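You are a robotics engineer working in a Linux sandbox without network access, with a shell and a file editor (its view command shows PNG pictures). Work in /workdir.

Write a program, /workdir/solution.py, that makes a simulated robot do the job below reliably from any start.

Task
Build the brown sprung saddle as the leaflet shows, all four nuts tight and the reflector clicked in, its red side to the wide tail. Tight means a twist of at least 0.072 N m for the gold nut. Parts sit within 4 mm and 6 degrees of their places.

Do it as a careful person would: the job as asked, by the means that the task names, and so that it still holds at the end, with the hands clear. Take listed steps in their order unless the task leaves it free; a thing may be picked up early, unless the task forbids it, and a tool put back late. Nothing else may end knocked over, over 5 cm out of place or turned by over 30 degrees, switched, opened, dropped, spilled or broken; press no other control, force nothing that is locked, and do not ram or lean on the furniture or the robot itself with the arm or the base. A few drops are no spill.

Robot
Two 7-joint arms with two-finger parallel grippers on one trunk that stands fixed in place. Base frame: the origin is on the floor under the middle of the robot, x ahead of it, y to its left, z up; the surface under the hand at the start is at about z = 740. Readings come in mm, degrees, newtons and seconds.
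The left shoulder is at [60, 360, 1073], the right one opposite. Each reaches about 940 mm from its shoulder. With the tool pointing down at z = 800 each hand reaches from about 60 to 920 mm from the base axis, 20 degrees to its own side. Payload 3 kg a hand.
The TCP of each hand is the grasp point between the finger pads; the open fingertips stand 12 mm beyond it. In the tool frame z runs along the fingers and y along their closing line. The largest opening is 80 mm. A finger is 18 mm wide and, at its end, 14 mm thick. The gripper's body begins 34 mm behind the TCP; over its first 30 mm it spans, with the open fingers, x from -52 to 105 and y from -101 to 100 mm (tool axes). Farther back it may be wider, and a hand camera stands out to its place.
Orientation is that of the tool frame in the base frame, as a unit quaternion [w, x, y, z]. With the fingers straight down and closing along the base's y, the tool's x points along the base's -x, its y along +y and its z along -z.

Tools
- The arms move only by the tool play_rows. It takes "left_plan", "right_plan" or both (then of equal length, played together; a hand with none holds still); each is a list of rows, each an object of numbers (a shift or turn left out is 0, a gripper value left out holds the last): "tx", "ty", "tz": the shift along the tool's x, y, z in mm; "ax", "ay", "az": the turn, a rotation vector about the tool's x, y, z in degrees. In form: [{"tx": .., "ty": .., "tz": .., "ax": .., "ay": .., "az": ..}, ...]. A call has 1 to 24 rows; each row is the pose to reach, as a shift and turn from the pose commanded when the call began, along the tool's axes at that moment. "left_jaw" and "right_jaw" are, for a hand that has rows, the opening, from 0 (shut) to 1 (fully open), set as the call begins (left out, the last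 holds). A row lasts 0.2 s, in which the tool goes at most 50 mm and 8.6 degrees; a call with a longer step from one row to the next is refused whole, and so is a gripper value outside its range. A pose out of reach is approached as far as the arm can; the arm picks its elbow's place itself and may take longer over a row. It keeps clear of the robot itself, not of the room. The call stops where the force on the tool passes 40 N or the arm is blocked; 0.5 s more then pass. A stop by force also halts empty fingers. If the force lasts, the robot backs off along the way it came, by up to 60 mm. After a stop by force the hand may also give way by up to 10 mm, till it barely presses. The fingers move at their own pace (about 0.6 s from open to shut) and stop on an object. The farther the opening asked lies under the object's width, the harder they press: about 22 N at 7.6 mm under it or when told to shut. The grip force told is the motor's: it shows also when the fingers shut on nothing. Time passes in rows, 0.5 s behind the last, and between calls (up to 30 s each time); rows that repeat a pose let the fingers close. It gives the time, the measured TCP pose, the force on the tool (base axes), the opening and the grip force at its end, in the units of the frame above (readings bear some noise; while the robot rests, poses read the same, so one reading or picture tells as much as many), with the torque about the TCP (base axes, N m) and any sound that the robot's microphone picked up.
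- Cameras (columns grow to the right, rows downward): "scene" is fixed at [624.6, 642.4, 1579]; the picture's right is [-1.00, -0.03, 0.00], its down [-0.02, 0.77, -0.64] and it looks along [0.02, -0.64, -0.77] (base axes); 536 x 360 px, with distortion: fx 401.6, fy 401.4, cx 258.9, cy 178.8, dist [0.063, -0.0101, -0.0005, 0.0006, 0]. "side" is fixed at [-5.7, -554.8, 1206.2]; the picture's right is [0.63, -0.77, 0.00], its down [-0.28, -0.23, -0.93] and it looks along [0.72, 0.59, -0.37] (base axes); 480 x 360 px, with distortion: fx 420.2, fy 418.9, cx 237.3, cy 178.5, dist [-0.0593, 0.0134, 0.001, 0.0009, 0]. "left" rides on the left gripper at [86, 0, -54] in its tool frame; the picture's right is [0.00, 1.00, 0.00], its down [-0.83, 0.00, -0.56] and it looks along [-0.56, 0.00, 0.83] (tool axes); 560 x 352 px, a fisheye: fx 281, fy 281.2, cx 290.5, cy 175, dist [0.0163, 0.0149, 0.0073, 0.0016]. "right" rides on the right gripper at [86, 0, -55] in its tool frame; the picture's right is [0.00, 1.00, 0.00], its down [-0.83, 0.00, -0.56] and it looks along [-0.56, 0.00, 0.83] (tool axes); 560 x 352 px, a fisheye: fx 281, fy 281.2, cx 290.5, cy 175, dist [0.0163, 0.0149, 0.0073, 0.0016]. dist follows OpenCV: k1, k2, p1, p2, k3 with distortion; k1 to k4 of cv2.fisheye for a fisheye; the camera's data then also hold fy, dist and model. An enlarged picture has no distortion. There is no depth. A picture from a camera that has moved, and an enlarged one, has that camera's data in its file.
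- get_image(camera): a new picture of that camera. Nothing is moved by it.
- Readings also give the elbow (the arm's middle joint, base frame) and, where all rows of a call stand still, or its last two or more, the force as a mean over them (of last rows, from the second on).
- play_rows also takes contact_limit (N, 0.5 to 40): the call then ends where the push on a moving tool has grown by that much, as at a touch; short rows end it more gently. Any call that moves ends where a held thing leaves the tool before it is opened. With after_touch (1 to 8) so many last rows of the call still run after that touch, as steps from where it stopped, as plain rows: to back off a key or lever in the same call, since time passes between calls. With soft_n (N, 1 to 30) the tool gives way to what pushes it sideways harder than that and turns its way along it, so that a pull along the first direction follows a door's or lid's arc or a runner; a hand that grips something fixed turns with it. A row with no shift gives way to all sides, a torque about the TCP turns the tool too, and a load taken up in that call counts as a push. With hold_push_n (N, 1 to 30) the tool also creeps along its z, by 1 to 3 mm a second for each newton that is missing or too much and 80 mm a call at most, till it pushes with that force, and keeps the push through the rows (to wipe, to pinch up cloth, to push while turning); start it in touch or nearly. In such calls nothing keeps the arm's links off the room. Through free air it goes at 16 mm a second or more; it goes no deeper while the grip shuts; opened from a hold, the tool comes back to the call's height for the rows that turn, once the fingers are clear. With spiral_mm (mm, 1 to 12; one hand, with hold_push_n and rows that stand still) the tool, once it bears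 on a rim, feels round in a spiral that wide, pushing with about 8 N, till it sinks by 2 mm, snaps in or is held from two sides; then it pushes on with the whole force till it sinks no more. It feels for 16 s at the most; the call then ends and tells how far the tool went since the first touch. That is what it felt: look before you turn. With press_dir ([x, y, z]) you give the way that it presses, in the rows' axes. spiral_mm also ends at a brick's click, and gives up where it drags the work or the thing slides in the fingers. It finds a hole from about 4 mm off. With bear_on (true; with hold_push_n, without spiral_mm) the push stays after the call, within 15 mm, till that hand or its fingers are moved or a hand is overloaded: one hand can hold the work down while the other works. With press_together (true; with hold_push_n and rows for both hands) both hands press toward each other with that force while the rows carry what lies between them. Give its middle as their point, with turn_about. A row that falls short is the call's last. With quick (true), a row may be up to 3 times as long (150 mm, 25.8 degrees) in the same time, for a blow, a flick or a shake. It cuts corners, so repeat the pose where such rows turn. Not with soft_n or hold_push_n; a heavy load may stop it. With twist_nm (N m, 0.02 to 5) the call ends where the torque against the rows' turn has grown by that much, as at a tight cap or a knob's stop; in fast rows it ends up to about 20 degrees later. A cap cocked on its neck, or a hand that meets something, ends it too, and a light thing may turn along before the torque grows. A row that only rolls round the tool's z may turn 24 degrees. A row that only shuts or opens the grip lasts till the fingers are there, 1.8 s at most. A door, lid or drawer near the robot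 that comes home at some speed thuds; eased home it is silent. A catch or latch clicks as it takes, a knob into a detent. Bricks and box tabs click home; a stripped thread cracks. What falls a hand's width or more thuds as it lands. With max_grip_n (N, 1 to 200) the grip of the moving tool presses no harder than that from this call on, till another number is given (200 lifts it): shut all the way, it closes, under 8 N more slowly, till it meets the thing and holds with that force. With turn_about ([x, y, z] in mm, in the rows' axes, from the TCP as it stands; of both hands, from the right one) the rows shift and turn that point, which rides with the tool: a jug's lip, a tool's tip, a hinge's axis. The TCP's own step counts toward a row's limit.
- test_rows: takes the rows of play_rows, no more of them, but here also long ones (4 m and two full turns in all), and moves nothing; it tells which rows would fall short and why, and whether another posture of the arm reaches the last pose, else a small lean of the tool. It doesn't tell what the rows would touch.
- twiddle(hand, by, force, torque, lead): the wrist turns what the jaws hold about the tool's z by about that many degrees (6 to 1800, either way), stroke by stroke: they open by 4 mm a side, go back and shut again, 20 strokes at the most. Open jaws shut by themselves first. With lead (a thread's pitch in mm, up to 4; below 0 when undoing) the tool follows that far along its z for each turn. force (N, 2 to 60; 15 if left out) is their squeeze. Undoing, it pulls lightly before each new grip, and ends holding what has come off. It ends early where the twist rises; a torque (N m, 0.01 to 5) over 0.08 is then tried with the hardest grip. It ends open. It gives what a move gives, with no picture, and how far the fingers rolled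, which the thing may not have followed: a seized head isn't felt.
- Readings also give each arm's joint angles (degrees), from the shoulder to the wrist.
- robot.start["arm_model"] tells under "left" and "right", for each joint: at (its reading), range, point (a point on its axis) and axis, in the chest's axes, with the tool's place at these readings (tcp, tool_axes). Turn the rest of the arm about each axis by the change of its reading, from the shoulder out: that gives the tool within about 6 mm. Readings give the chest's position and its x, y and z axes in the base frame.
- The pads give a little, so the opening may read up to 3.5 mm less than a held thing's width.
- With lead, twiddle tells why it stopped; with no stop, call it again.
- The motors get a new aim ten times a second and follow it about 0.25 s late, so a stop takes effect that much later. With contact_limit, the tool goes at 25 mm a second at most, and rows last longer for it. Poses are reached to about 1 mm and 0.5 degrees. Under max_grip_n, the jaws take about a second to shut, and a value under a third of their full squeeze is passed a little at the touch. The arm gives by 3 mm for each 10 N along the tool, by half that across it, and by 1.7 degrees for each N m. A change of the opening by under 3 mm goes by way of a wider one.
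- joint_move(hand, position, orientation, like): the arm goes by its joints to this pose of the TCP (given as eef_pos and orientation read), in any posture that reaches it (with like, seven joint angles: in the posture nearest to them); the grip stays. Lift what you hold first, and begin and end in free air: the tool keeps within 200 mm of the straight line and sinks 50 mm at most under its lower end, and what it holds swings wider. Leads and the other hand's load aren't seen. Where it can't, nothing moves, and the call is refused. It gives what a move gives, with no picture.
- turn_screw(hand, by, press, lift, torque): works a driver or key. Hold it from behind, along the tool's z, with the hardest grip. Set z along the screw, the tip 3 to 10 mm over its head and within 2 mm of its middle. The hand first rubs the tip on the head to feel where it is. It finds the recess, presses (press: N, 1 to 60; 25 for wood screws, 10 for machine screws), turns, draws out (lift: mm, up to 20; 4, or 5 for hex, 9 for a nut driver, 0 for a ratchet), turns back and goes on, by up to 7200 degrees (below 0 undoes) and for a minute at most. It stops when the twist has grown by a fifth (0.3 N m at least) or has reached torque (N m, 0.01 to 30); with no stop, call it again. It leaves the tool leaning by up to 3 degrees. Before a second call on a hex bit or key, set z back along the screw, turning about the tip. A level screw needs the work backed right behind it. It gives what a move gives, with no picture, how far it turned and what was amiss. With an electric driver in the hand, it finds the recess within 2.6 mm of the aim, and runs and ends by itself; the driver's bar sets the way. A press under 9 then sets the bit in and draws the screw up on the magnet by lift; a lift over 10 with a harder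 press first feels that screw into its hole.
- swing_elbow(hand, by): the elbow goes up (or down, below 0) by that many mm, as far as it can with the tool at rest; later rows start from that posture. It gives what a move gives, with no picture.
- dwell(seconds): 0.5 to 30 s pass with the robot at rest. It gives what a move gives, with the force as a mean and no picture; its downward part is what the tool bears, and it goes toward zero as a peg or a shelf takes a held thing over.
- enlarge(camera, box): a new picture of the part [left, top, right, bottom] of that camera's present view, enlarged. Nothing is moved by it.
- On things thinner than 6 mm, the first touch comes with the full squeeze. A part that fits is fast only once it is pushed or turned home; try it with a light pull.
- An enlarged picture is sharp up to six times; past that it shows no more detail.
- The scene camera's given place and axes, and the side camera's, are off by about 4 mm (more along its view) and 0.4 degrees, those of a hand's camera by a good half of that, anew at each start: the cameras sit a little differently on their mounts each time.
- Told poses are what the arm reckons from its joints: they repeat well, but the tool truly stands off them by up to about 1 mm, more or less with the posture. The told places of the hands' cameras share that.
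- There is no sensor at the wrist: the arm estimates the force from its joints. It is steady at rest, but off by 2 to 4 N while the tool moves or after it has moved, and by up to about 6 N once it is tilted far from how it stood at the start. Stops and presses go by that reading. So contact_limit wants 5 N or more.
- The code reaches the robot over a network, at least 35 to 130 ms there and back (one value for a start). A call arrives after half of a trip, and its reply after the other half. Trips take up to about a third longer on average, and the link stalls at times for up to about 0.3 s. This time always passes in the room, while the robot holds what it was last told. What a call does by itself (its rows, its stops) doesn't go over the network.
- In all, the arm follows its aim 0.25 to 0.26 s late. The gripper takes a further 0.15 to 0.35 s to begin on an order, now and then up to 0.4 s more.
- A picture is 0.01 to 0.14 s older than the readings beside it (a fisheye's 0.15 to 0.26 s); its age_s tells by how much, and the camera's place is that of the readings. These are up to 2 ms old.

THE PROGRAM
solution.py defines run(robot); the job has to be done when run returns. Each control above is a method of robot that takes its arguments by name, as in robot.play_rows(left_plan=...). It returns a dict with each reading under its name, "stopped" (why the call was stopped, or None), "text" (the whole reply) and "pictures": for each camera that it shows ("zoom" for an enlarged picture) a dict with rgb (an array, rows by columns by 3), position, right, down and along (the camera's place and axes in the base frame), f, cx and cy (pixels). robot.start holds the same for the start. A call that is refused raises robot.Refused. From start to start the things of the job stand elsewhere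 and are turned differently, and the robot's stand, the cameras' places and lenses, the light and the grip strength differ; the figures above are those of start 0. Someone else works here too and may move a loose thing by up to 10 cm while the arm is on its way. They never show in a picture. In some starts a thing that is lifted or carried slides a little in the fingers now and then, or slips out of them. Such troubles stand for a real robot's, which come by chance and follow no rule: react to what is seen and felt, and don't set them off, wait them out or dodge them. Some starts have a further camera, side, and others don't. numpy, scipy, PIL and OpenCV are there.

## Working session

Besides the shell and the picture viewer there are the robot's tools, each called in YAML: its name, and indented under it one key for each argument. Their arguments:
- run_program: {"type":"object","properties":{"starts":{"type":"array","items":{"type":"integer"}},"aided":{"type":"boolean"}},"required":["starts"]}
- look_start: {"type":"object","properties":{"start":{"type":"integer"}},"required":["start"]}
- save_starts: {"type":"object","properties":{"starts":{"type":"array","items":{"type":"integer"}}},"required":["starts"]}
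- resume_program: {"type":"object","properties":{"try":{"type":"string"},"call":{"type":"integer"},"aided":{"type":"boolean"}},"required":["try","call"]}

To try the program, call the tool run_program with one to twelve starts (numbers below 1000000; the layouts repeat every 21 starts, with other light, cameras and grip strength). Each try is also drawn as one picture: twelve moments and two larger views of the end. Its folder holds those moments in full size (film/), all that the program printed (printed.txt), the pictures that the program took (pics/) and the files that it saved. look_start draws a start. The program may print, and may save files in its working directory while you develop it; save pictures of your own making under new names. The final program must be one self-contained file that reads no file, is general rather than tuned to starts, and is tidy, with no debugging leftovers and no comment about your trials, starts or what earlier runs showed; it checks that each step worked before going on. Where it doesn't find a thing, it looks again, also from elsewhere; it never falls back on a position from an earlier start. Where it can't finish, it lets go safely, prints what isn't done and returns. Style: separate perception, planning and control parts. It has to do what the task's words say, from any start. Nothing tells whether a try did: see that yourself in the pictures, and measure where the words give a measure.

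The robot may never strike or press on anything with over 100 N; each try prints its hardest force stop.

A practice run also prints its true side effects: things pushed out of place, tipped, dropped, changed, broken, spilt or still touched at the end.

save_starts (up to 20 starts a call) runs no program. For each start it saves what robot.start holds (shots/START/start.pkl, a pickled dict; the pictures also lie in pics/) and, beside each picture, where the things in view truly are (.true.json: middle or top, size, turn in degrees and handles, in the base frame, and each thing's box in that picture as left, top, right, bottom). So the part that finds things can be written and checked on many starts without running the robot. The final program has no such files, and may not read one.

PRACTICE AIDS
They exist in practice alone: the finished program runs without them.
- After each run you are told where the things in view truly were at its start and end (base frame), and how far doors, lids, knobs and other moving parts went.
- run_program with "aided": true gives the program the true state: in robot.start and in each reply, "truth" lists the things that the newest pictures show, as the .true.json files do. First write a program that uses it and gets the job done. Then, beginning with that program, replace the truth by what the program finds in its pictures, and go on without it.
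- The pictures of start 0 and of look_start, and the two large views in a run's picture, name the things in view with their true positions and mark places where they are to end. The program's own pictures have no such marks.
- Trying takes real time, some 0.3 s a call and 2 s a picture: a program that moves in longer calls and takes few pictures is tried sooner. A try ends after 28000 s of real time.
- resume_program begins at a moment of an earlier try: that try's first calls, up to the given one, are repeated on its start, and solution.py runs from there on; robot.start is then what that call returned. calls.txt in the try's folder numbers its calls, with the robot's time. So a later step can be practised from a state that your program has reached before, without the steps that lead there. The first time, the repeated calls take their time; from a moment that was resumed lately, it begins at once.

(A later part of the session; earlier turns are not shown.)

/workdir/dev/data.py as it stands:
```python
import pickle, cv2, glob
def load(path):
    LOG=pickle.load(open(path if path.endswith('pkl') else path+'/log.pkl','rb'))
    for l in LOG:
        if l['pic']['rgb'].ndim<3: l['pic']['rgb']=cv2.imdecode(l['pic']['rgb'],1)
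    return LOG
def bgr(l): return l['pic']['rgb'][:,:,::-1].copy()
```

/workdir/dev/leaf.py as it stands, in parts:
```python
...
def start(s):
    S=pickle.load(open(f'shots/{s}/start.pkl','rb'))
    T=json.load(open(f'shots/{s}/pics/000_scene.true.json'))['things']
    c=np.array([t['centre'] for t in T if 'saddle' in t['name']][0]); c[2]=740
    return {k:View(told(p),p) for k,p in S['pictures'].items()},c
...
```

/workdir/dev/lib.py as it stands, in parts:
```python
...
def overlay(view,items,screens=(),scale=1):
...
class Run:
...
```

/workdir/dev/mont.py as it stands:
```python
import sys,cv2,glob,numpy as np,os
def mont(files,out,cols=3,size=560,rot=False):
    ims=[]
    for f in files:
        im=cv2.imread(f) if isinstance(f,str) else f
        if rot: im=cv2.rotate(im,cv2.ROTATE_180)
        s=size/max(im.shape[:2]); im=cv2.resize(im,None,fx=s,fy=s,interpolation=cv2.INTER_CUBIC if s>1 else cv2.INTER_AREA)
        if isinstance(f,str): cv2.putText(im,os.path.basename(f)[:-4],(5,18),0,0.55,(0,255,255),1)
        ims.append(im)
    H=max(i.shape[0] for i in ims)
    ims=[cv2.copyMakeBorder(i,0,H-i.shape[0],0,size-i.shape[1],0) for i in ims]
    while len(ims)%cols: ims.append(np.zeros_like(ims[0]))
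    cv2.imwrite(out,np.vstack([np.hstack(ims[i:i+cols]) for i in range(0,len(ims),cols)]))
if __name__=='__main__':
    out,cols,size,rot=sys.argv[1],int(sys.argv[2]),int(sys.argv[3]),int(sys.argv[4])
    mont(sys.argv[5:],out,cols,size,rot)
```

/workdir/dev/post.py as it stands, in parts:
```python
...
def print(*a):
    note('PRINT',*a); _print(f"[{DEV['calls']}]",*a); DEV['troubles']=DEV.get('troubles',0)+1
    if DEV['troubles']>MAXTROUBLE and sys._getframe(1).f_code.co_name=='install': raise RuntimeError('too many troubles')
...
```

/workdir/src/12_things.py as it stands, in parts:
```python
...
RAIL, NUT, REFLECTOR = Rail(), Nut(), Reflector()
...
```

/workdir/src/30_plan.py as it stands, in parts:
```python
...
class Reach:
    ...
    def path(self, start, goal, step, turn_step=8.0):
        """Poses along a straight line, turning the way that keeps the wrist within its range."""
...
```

```bash
cd /workdir; cat dev/lib.py; cat dev/spotall.py; head -c 9000 runs/020_start2/dev.txt
```

```text
import glob,sys,os
sys.path.insert(0,os.path.dirname(__file__))
for _f in sorted(glob.glob('/workdir/src/*.py')): exec(compile(open(_f).read(),_f,'exec'))
from mont import mont
from data import load
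np.set_printoptions(precision=2,suppress=True,linewidth=170)
def told(pic): return pose(pic['position'],np.c_[pic['right'],pic['down'],pic['along']])
def overlay(view,items,screens=(),scale=1):
    im=cv2.resize(view.rgb[:,:,::-1],None,fx=scale,fy=scale,interpolation=cv2.INTER_CUBIC)
    for shape,at in items:
        P,_,_,K=shape.contour(carry(inverse(at),view.eye))
        if not len(P): continue
        P=carry(at,P); s=view.sees(P,screens)
        for (u,v),k in zip((view.pixels(P[s])+.5)*scale-.5,K[s]):
            cv2.circle(im,(int(u*16),int(v*16)),14,[(0,255,0),(255,0,255),(0,255,255),(255,255,0),(0,0,255),(0,0,255)][k],-1,cv2.LINE_AA,4)
    return im
NAMES={'wide coil spring':WIDE_SPRING,'slim coil spring':SLIM_SPRING,'large spring cap':LARGE_CAP,'small spring cap':SMALL_CAP,'rail frame':RAIL,'gold nut':NUT,'tail reflector':REFLECTOR}
def judge(p,T,c=np.zeros(3)):
    at=p.at[:3,3]+(p.at[:3,:3]@[-2.5,0,6] if p.kind is RAIL else 0)
    T=[t for t in T if t['name'] in NAMES]
    t=min(T,key=lambda t:np.linalg.norm(at-t['centre'])); e=at-t['centre']; tilt=angle(p.at[:3,2],UP)
    if p.kind.look==SHINY: tilt=min(tilt,180-tilt)
    ok='FALSE' if np.linalg.norm(e)>15 else 'KIND' if NAMES[t['name']] is not p.kind else 'POSE' if np.linalg.norm(e)>3.5 or abs(tilt-(min(t['tilt'],180-t['tilt']) if p.kind.look==SHINY else t['tilt']))>8 else 'ok'
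    y=''
    if p.kind in (RAIL,REFLECTOR,NUT) and ok!='FALSE' and tilt<45:
        y=wrapped(heading(p.at[:3,0])-t['yaw']-90,60 if p.kind is NUT else 360); ok=ok if abs(y)<8 else 'YAW'; y=f'dyaw {y:.1f}'
    return ok,t,f"{ok:5s} {p.kind.name:11s} sup {p.support:.2f} sc {getattr(p,'score',0):.2f} at {(p.at[:3,3]-c).round()} "+('' if ok=='FALSE' else f"err {e.round(1)} tilt {tilt:.0f}/{t['tilt']} {y}")
import pickle
exec(open('/workdir/dev/frozen.py').read())
class Run:
    def __init__(s,d):
        d=glob.glob(f'/workdir/runs/{d}*')[0] if not os.path.isdir(d) else d
        vars(s).update(pickle.load(open(d+'/log.pkl','rb')))
    def __getitem__(s,k): return thaw(s.log[k],s.pics)
"""spotall.py [only] [patch] : spot_parts on the recorded surveys, judged against the truth"""
import sys,time,collections; sys.path.insert(0,'dev')
import lib
if len(sys.argv)>2 and __name__=='__main__': exec(open(sys.argv[2]).read(),vars(lib))
from lib import *
def old_sets(only):
    for f in sorted(glob.glob('runs/007*')):
        LOG=load(f+'/log.pkl'); mounts={}
        for h in('left','right'):
            mounts[h]=find_mount([View(MOUNT,l['pic']) for l in LOG if l['tag']=='fingers' and l['hand']==h]).at
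        T=[]
        for l in LOG:
            l['view']=View(told(l['pic'])@inverse(MOUNT)@mounts[l['hand']],l['pic'],[(hand_shape(round(l['w'])),told(l['pic'])@inverse(MOUNT))])
            for t in l['truth'] or []:
                if not any(t['name']==u['name'] and np.linalg.norm(np.subtract(t['centre'],u['centre']))<8 for u in T): T.append(t)
        s=[t for t in T if t['name']=='brown saddle'][0]
        sc=Scene(pose(np.add(s['centre'],(0,0,5))),None)
        LF={1:(246,44,-7.6),2:(240,68,-1.8),15:(217,2,2.6)}[int(f.split('start')[1])]
        sc.leaflet=pose(sc.board[:3,3]+[LF[0],LF[1],-90],(0,0,LF[2]))
        yield f[5:],sc,[l['view'] for l in LOG if l['tag'] in('surveyAz','surveyBz')],sc.board[:3,3]+(20,0,0),(280,470),T,None
        G={}
        for l in LOG:
            if 'aim' in l: G.setdefault(l['tag'][:-2],[]).append(l)
        for k,ls in G.items():
            if k.split('#')[0].endswith(only): yield f[5:]+k,sc,[l['view'] for l in ls],ls[0]['aim'],(85,85),T,ls[0]['aim']
def new_sets(runs):
    for run,ks in runs:
        R=Run(run)
        for k in ks:
            T=[]
            for m in R.log[max(0,k-1):k+1][::-1]+R.log[:5]+R.log[k:k+40]:
                for t in m['truth']:
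                    if not any(t['name']==u['name'] and np.linalg.norm(np.subtract(t['centre'],u['centre']))<8 for u in T): T.append(t)
            a=R[k]['args']
            yield (f'{run}#{k}',*a[:4],T,a[2] if R.log[k]['by']=='inspect' else None)
SETS=[('015_start5',(5,10,17,33,41,60,62,63,64,65)),('015_start3',(5,9,22,29))]
if __name__=='__main__':
    only=sys.argv[1] if len(sys.argv)>1 else ''; only=only.strip('-')
    S=collections.defaultdict(list); cpu=0
    for name,sc,V,c,half,T,aim in itertools.chain(old_sets(only),new_sets(SETS)):
        if only: sc.missing=lambda kind:2*(kind.name.endswith(only))
        t0=time.process_time(); F=spot_parts(sc,V,c,half); cpu+=time.process_time()-t0
        for p in F:
            if aim is not None and np.linalg.norm(p.at[:3,3]-aim)<35: p=polished(p,V,sc.furniture()[1:])
            ok,t,txt=judge(p,T,sc.board[:3,3]); where='survey' if aim is None else 'close' if np.linalg.norm(p.at[:3,3]-aim)<35 else 'aside'
            S[p.kind.name.split()[-1],where,ok].append(p.support)
            if ok!='ok' and (where=='close' or where=='survey' and ok!='FALSE'): print(name,where,txt)
    for k in sorted(S): print(k,len(S[k]),np.percentile(S[k],[0,25,50,75,100]).round(2))
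    print('cpu',cpu)
[4 4s] #0 find_saddle/find_work 1s [692.5 -56.7 823.4] [ 0.2 -0.1 -3. ]
[4 4s] #1 find_leaflet/find_work 1s [930.6  23.8 733.2] [ 0.1  0.1 -1.3]
[6 10s] #2 find_mount/calibrate 0s [-1.7 -1.5 -0.1] sup 0.87
[14 20s] #3 find_mount/calibrate 0s [-3.2 -0.2  4.8] sup 0.81
[23 29s] #4 fit_saddle/find_work 0s moved [-2.5  6.8  0.1] 3.0 sup 0.34 n 1347 err [-0.   0.1 -6.5] yaw 0.0/0.0
[23 29s] #5 spot_parts/_chart 26s 
        large cap [507.1 -34.5 743.8] tilt 5 sup 0.59 err [ 1.1  0.5 -2.2] truetilt 0
        large cap [655.7 116.5 761.6] tilt 17 sup 0.68 err [0.7 0.5 0.6] truetilt 15
        small cap [ 517.4 -260.2  751. ] tilt 10 sup 0.54 err [-0.6 -1.2  2. ] truetilt 20
        small cap [ 821.5 -286.3  758.4] tilt 22 sup 0.54 err [ 0.5  0.7 -4.6] truetilt 36
        rail frame [767.1 195.9 763.8] tilt 0 sup 0.81 err [-0.4  0.9 -0.2] truetilt 0 dyaw 0
        slim spring [565.3 301.1 767.5] tilt 88 sup 0.43 err [-100.7  655.1   -7.5] truetilt 0
        wide spring [643.2 246.9 774.5] tilt 1 sup 0.61 err [ 0.2  0.9 -0.5] truetilt 0
        wide spring [ 604.9 -404.1  766.3] tilt 4 sup 0.39 err [ -38.1 -650.1   -8.7] truetilt 0
        slim spring [ 666.8 -354.5  774.3] tilt 1 sup 0.56 err [ 0.8 -0.5 -0.7] truetilt 0
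        slim spring [827.8 -70.3 770.2] tilt 91 sup 0.42 err [161.8 283.7  -4.8] truetilt 0
        nut [ 699.  -239.6  764.7] tilt 166 sup 0.50 err [-1.   0.4 -3.3] truetilt 0 dyaw 12
        nut [ 699.9 -295.3  765. ] tilt 5 sup 0.49 err [-0.1 -0.3 -3. ] truetilt 0 dyaw -15
        nut [ 748.6 -240.   767.8] tilt 178 sup 0.50 err [-3.4 -0.  -0.2] truetilt 0 dyaw -17
        nut [ 748.8 -294.3  767.9] tilt 174 sup 0.51 err [-3.2  0.7 -0.1] truetilt 0 dyaw 18
        nut [849.9 406.7 735.2] tilt 169 sup 0.27 err [ 97.9 646.7 -32.8] truetilt 0 dyaw -12
        nut [ 840.6 -285.9  741. ] tilt 179 sup 0.32 err [ 88.6   9.1 -27. ] truetilt 0 dyaw 12
        reflector [991.9 396.8 754.1] tilt 12 sup 0.42 err [103.9 365.8  -5.9] truetilt 0 dyaw 94
        reflector [474.3 296.6 748.5] tilt 4 sup 0.48 err [-413.7  265.6  -11.5] truetilt 0 dyaw -3
        reflector [903.7  32.8 756.3] tilt 83 sup 0.42 err [15.7  1.8 -3.7] truetilt 0 dyaw 169
        reflector [954.8 389.9 765.6] tilt 12 sup 0.35 err [ 66.8 358.9   5.6] truetilt 0 dyaw 101
[23 29s] ========= reflector [-108.    0.   20.]
[23 29s] #6 plan_pick/likeliest 0s [991.9 396.8 754.1] NONE
[23 29s] #7 plan_pick/likeliest 0s [474.3 296.6 748.5] cost 3.6 left lean 4 turn -0 str 358 griplean 0 skew 0 spare False
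[23 29s] #8 plan_pick/likeliest 0s [903.7  32.8 756.3] NONE
[23 29s] #9 plan_pick/likeliest 2s [954.8 389.9 765.6] cost 19.6 left lean 42 turn 10 str 695 griplean 45 skew 0 spare True
[28 67s] #10 fit_part/refit 0s reflector [470.5 296.3 746.7] tilt 5 sup 0.10 err [-417.5  265.3  -13.3] truetilt 0 dyaw -5 moved [-3.8 -0.3 -1.8]
[28 67s] #11 spot_parts/inspect 4s 
        reflector [460.2 333.5 754.6] tilt 6 sup 0.31 err [-427.8  302.5   -5.4] truetilt 0 dyaw -6
        reflector [526.4 292.5 766. ] tilt 7 sup 0.36 err [-361.6  261.5    6. ] truetilt 0 dyaw 3
[28 67s] #12 plan_pick/likeliest 0s [991.9 396.8 754.1] NONE
[28 67s] #13 plan_pick/likeliest 0s [903.7  32.8 756.3] NONE
[28 67s] #14 plan_pick/likeliest 3s [954.8 389.9 765.6] cost 18.1 left lean 42 turn 10 str 695 griplean 45 skew 0 spare True
[28 67s] #15 plan_pick/likeliest 0s [460.2 333.5 754.6] cost 2.8 left lean 6 turn -3 str 334 griplean 0 skew 0 spare False
[28 67s] #16 plan_pick/likeliest 0s [526.4 292.5 766. ] cost 3.0 left lean 7 turn 6 str 392 griplean 0 skew 0 spare False
[32 79s] #17 fit_part/refit 0s reflector [529.1 292.1 767.3] tilt 7 sup 0.25 err [-358.9  261.1    7.3] truetilt 0 dyaw 0 moved [ 2.8 -0.3  1.4]
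[32 79s] #18 spot_parts/inspect 3s 
        slim spring [561.  295.6 774.8] tilt 1 sup 0.53 err [-105.   649.6   -0.2] truetilt 0
        slim spring [586.7 298.8 767.2] tilt 91 sup 0.35 err [-79.3 652.8  -7.8] truetilt 0
        reflector [527.5 291.8 771.3] tilt 4 sup 0.28 err [-360.5  260.8   11.3] truetilt 0 dyaw -2
[32 79s] #19 polished/inspect 1s slim spring [561.6 296.1 774.1] tilt 1 sup 0.54 err [-104.4  650.1   -0.9] truetilt 0 moved [ 0.5  0.5 -0.8]
[32 79s] #20 polished/inspect 1s reflector [526.7 291.6 772.9] tilt 2 sup 0.29 err [-361.3  260.6   12.9] truetilt 0 dyaw -2 moved [-0.8 -0.2  1.6]
[32 79s] #21 plan_pick/likeliest 0s [991.9 396.8 754.1] NONE
[32 79s] #22 plan_pick/likeliest 0s [903.7  32.8 756.3] NONE
[32 79s] #23 plan_pick/likeliest 2s [954.8 389.9 765.6] cost 18.1 left lean 42 turn 10 str 695 griplean 45 skew 0 spare True
[32 79s] #24 plan_pick/likeliest 0s [460.2 333.5 754.6] cost 2.8 left lean 6 turn -3 str 334 griplean 0 skew 0 spare False
[36 91s] #25 fit_part/refit 0s reflector [458.7 333.5 753.9] tilt 5 sup 0.29 err [-429.3  302.5   -6.1] truetilt 0 dyaw -6 moved [-1.6 -0.  -0.7]
[36 91s] #26 spot_parts/inspect 3s 
        reflector [457.6 386.2 745.8] tilt 100 sup 0.40 err [-430.4  355.2  -14.2] truetilt 0 dyaw -25
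        reflector [459.1 290.2 753.1] tilt 3 sup 0.35 err [-428.9  259.2   -6.9] truetilt 0 dyaw -3
        reflector [529.5 285.6 762.3] tilt 2 sup 0.53 err [-358.5  254.6    2.3] truetilt 0 dyaw -3
        reflector [531.8 251.6 759.8] tilt 2 sup 0.67 err [-356.2  220.6   -0.2] truetilt 0 dyaw -1
        reflector [428.8 359.  751.6] tilt 1 sup 0.26 err [-459.2  328.    -8.4] truetilt 0 dyaw -41
        reflector [458.7 333.5 753.9] tilt 5 sup 0.29 err [-429.3  302.5   -6.1] truetilt 0 dyaw -6
[36 91s] #27 polished/inspect 1s reflector [458.2 325.7 754.8] tilt 3 sup 0.31 err [-429.8  294.7   -5.2] truetilt 0 dyaw -4 moved [-0.5 -7.8  0.9]
[36 91s] #28 plan_pick/likeliest 0s [991.9 396.8 754.1] NONE
[36 91s] #29 plan_pick/likeliest 0s [903.7  32.8 756.3] NONE
[36 91s] #30 plan_pick/likeliest 2s [954.8 389.9 765.6] cost 18.1 left lean 42 turn 10 str 695 griplean 45 skew 0 spare True
[36 91s] #31 plan_pick/likeliest 2s [457.6 386.2 745.8] NONE
[36 91s] #32 plan_pick/likeliest 0s [459.1 290.2 753.1] cost 1.6 left lean 3 turn -0 str 341 griplean 0 skew 0 spare False
[36 91s] #33 plan_pick/likeliest 3s [529.5 285.6 762.3] cost 11.1 left lean 2 turn -22 str 386 griplean 0 skew 22 spare False
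[36 91s] #34 plan_pick/likeliest 4s [531.8 251.6 759.8] cost 11.8 left lean 2 turn -88 str 410 griplean 0 skew 0 spare True
[36 91s] #35 plan_pick/likeliest 0s [428.8 359.  751.6] cost 2.1 left lean 1 turn -38 str 300 griplean 0 skew 0 spare False
[40 110s] #36 fit_part/refit 0s reflector [532.5 251.1 761.4] tilt 2 sup 0.28 err [-355.5  220.1    1.4] truetilt 0 dyaw -2 moved [ 0.6 -0.4  1.6]
[40 110s] #37 spot_parts/inspect 5s 
        wide spring [564.6 297.9 769.7] tilt 1 sup 0.54 err [ 1.6  1.9 -5.3] truetilt 0
        reflector [530.2 282.7 765.7] tilt 2 sup 0.35 err [-357.8  251.7    5.7] truetilt 0 dyaw -2
        reflector [532.5 251.1 761.4] tilt 2 sup 0.28 err [-355.5  220.1    1.4] truetilt 0 dyaw -2
[40 110s] #38 polished/inspect 1s reflector [529.7 291.4 766.7] tilt 2 sup 0.38 err [-358.3  260.4    6.7] truetilt 0 dyaw -2 moved [-0.5  8.8  1. ]
[40 110s] #39 polished/inspect 1s reflector [532.5 239.6 761.5] tilt 2 sup 0.33 err [-355.5  208.6    1.5] truetilt 0 dyaw -2 moved [ -0.  -11.5   0.1]
[40 110s] #40 plan_pick/likeliest 0s [991.9 396.8 754.1] NONE
[40 110s] #41 plan_pick/likeliest 0s [903.7  32.8 756.3] NONE
[40 110s] #42 plan_pick/likeliest 3s [954.8 389.9 765.6] cost 18.1 left lean 42 turn 10 str 695 griplean 45 skew 0 spare True
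[40 110s] #43 plan_pick/likeliest 2s [457.6 386.2 745.8] NONE
[40 110s] #44 plan_pick/likeliest 0s [459.1 290.2 753.1] cost 1.7 left lean 3 turn -0 str 341 griplean 0 skew 0 spare False
[40 110s] #45 plan_pick/likeliest 0s [428.8 359.  751.6] cost 5.1 left lean 1 turn -38 str 298 griplean 0 skew 0 spare False
[44 128s] #46 fit_part/refit 0s reflector [457.7 289.9 753.1] tilt 5 sup 0.24 err [-430.3  258.9   -6.9] truetilt 0 dyaw -3 moved [-1.4 -0.3 -0. ]
[44 128s] #47 spot_parts/inspect 2s 
        reflector [531.  283.6 760.1] tilt 3 sup 0.38 err [-357.   252.6    0.1] truetilt 0 dyaw -2
        reflector [530.3 207.  761.5] tilt 2 sup 0.55 err [-357.7  176.     1.5] truetilt 0 dyaw -3
        reflector [464.7 284.8 756.4] tilt 24 sup 0.33 err [-423.3  253.8   -3.6] truetilt 0 dyaw -3
[44 128s] #48 polished/inspect 1s reflector [462.7 284.  759.9] tilt 25 sup 0.34 err [-425.3  253.    -0.1] truetilt 0 dyaw -4 moved [-2.  -0.8  3.5]
[44 128s] #49 plan_pick/likeliest 0s [991.9 396.8 754.1] NONE
[44 128s] #50 plan_pick/likeliest 0s [903.7  32.8 756.3] NONE
[44 128s] #51 plan_pick/likeliest 2s [954.8 389.9 765.6] cost 18.6 left lean 42 turn 10 str 695 griplean 45 skew 0 spare True
[44 128s] #52 plan_pick/likeliest 1s [457.6 386.2 745.8] NONE
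[44 128s] #53 plan_pick/likeliest 0s [428.8 359.  751.6] cost 2.1 left lean 1 turn -38 str 300 griplean 0 skew 0 spare False
[44 128s] #54 plan_pick/likeliest 1s [531.  283.6 760.1] cost 8.7 left lean 3 turn -165 str 394 griplean 0 skew 14 spare False
[44 128s] #55 plan_pick/likeliest
```

```bash
cd /workdir; python3 - <<'E'
import json,glob,pickle
for d in sorted(glob.glob('shots/*'),key=lambda s:int(s.split('/')[1])):
    z={}
    for f in glob.glob(d+'/pics/*.true.json'):
        T=json.load(open(f))
        T=T if isinstance(T,list) else T.get('things',T)
        for t in T:
            if t['name'] in('brown saddle',): z[t['name']]=t['centre']
    s=pickle.load(open(d+'/start.pkl','rb'))
    print(d,z,s['chest position'],list(s['pictures']))
E
grep -h "find_work" runs/01[5-9]*/dev.txt runs/020*/dev.txt | grep -v leaflet
```

```text
shots/0 {'brown saddle': [690.0, 0.0, 825.0]} [-0.1, 0.1, 1073.2] ['scene', 'right', 'left', 'side']
shots/1 {'brown saddle': [640.0, -100.0, 825.0]} [0.1, 0.1, 1073.1] ['scene', 'right', 'left', 'side']
shots/2 {'brown saddle': [690.0, -50.0, 825.0]} [0.0, 0.1, 1073.1] ['scene', 'right', 'left', 'side']
shots/3 {'brown saddle': [690.0, -50.0, 825.0]} [0.1, 0.1, 1073.0] ['scene', 'right', 'left', 'side']
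shots/4 {'brown saddle': [690.0, -100.0, 825.0]} [0.1, -0.0, 1073.0] ['scene', 'right', 'left', 'side']
shots/5 {'brown saddle': [540.0, 50.0, 825.0]} [0.1, 0.1, 1073.0] ['scene', 'right', 'left', 'side']
shots/6 {'brown saddle': [590.0, -50.0, 825.0]} [0.1, -0.2, 1072.9] ['scene', 'right', 'left', 'side']
shots/7 {'brown saddle': [740.0, -100.0, 825.0]} [-0.2, -0.2, 1072.9] ['scene', 'right', 'left', 'side']
shots/8 {'brown saddle': [640.0, -100.0, 825.0]} [0.1, 0.1, 1073.0] ['scene', 'right', 'left', 'side']
shots/9 {'brown saddle': [690.0, -50.0, 825.0]} [-0.1, 0.0, 1073.2] ['scene', 'right', 'left', 'side']
shots/10 {'brown saddle': [690.0, 0.0, 825.0]} [-0.2, 0.2, 1073.0] ['scene', 'right', 'left', 'side']
shots/11 {'brown saddle': [740.0, 0.0, 825.0]} [0.1, -0.0, 1072.9] ['scene', 'right', 'left', 'side']
shots/12 {'brown saddle': [590.0, 0.0, 825.0]} [0.1, 0.0, 1073.2] ['scene', 'right', 'left', 'side']
shots/13 {'brown saddle': [640.0, 50.0, 825.0]} [0.1, -0.0, 1072.9] ['scene', 'right', 'left', 'side']
shots/14 {'brown saddle': [690.0, 50.0, 825.0]} [0.1, 0.1, 1072.9] ['scene', 'right', 'left', 'side']
shots/15 {'brown saddle': [690.0, 0.0, 825.0]} [0.0, 0.2, 1073.0] ['scene', 'right', 'left', 'side']
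shots/16 {'brown saddle': [540.0, -100.0, 825.0]} [-0.2, 0.0, 1073.0] ['scene', 'right', 'left', 'side']
shots/17 {'brown saddle': [690.0, -100.0, 825.0]} [0.0, -0.0, 1073.0] ['scene', 'right', 'left', 'side']
shots/18 {'brown saddle': [590.0, 50.0, 825.0]} [0.0, 0.0, 1073.0] ['scene', 'right', 'left', 'side']
shots/19 {'brown saddle': [540.0, 100.0, 825.0]} [-0.1, 0.0, 1072.9] ['scene', 'right', 'left', 'side']
[4 4s] #0 find_saddle/find_work 2s [687.8 -56.9 826.7] [ 0.2 -0.2 -3. ]
[23 30s] #4 fit_saddle/find_work 0s moved [3.1 7.4 3.4] 3.0 sup 0.59 n 1318 err [0.8 0.5 0.1] yaw 0.0/0.0
[4 4s] #0 find_saddle/find_work 2s [538.9  45.1 825.4] [ 0.3 -0.2 -1.2]
[23 28s] #4 fit_saddle/find_work 1s moved [1.5 5.2 4.7] 1.2 sup 0.53 n 1312 err [0.4 0.3 0. ] yaw 0.0/0.0
[4 4s] #0 find_saddle/find_work 1s [686.8   2.4 833.3] [ 0.  -0.3 -0.5]
[23 28s] #4 fit_saddle/find_work 0s moved [ 4.1 -2.2 -2.2] 0.2 sup 0.63 n 1326 err [0.9 0.3 1.1] yaw -0.3/0.0
[4 4s] #0 find_saddle/find_work 1s [687.6 -57.1 826.5] [ 0.2 -0.2 -4.2]
[23 28s] #4 fit_saddle/find_work 0s moved [3.1 7.6 3.8] 4.3 sup 0.61 n 1316 err [0.7 0.6 0.3] yaw 0.1/0.0
[4 4s] #0 find_saddle/find_work 1s [539.   45.1 825.4] [ 0.3 -0.2 -1. ]
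[23 26s] #4 fit_saddle/find_work 0s moved [1.4 5.2 4.7] 1.0 sup 0.52 n 1312 err [0.4 0.3 0.1] yaw 0.0/0.0
[4 5s] #0 find_saddle/find_work 1s [741.3 -96.9 824.2] [-0.1 -0.   1.2]
[23 28s] #4 fit_saddle/find_work 0s moved [-0.3 -2.1  5.6] -1.3 sup 0.56 n 1308 err [ 1.   1.  -0.2] yaw -0.1/0.0
[4 4s] #0 find_saddle/find_work 1s [691.9   0.6 822.5] [ 0.1 -0.1 -1.2]
[23 27s] #4 fit_saddle/find_work 0s moved [-1.2 -0.9  7.6] 1.3 sup 0.54 n 1308 err [ 0.7 -0.3  0.1] yaw 0.0/0.0
[4 4s] #0 find_saddle/find_work 1s [ 640.1 -103.6  826.8] [ 0.2 -0.3  1.9]
[23 27s] #4 fit_saddle/find_work 0s moved [-0.7  4.   3.3] -1.9 sup 0.48 n 1324 err [-0.6  0.4  0.1] yaw -0.1/0.0
    builder.find_work()
  File "solution.py", line 2047, in find_work
[4 4s] #0 find_saddle/find_work 1s [692.5 -56.7 823.4] [ 0.2 -0.1 -3. ]
[23 29s] #4 fit_saddle/find_work 0s moved [-2.5  6.8  0.1] 3.0 sup 0.34 n 1347 err [-0.   0.1 -6.5] yaw 0.0/0.0
    builder.find_work()
[4 4s] #0 find_saddle/find_work 1s [ 640.1 -103.6  826.8] [ 0.2 -0.3  1.9]
[23 28s] #4 fit_saddle/find_work 0s moved [-0.8  3.9  3.1] -1.9 sup 0.48 n 1322 err [-0.6  0.2 -0.1] yaw -0.1/0.0
```

```bash
cd /workdir; cat > /tmp/v1.py <<'E'
import sys; sys.path.insert(0,'dev')
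from lib import *
R=Run('020_start2'); ims=[]
for k in (5,26,37):
    e=R[k]; sc,V=e['args'][:2]
    for v in V[:6]:
        ims.append(overlay(v,[(p.kind.shape,p.at) for p in e['out'] if p.kind is REFLECTOR]))
mont(ims,'/tmp/a.png',4,480)
E
python3 /tmp/v1.py
```

```text
(no output)
```

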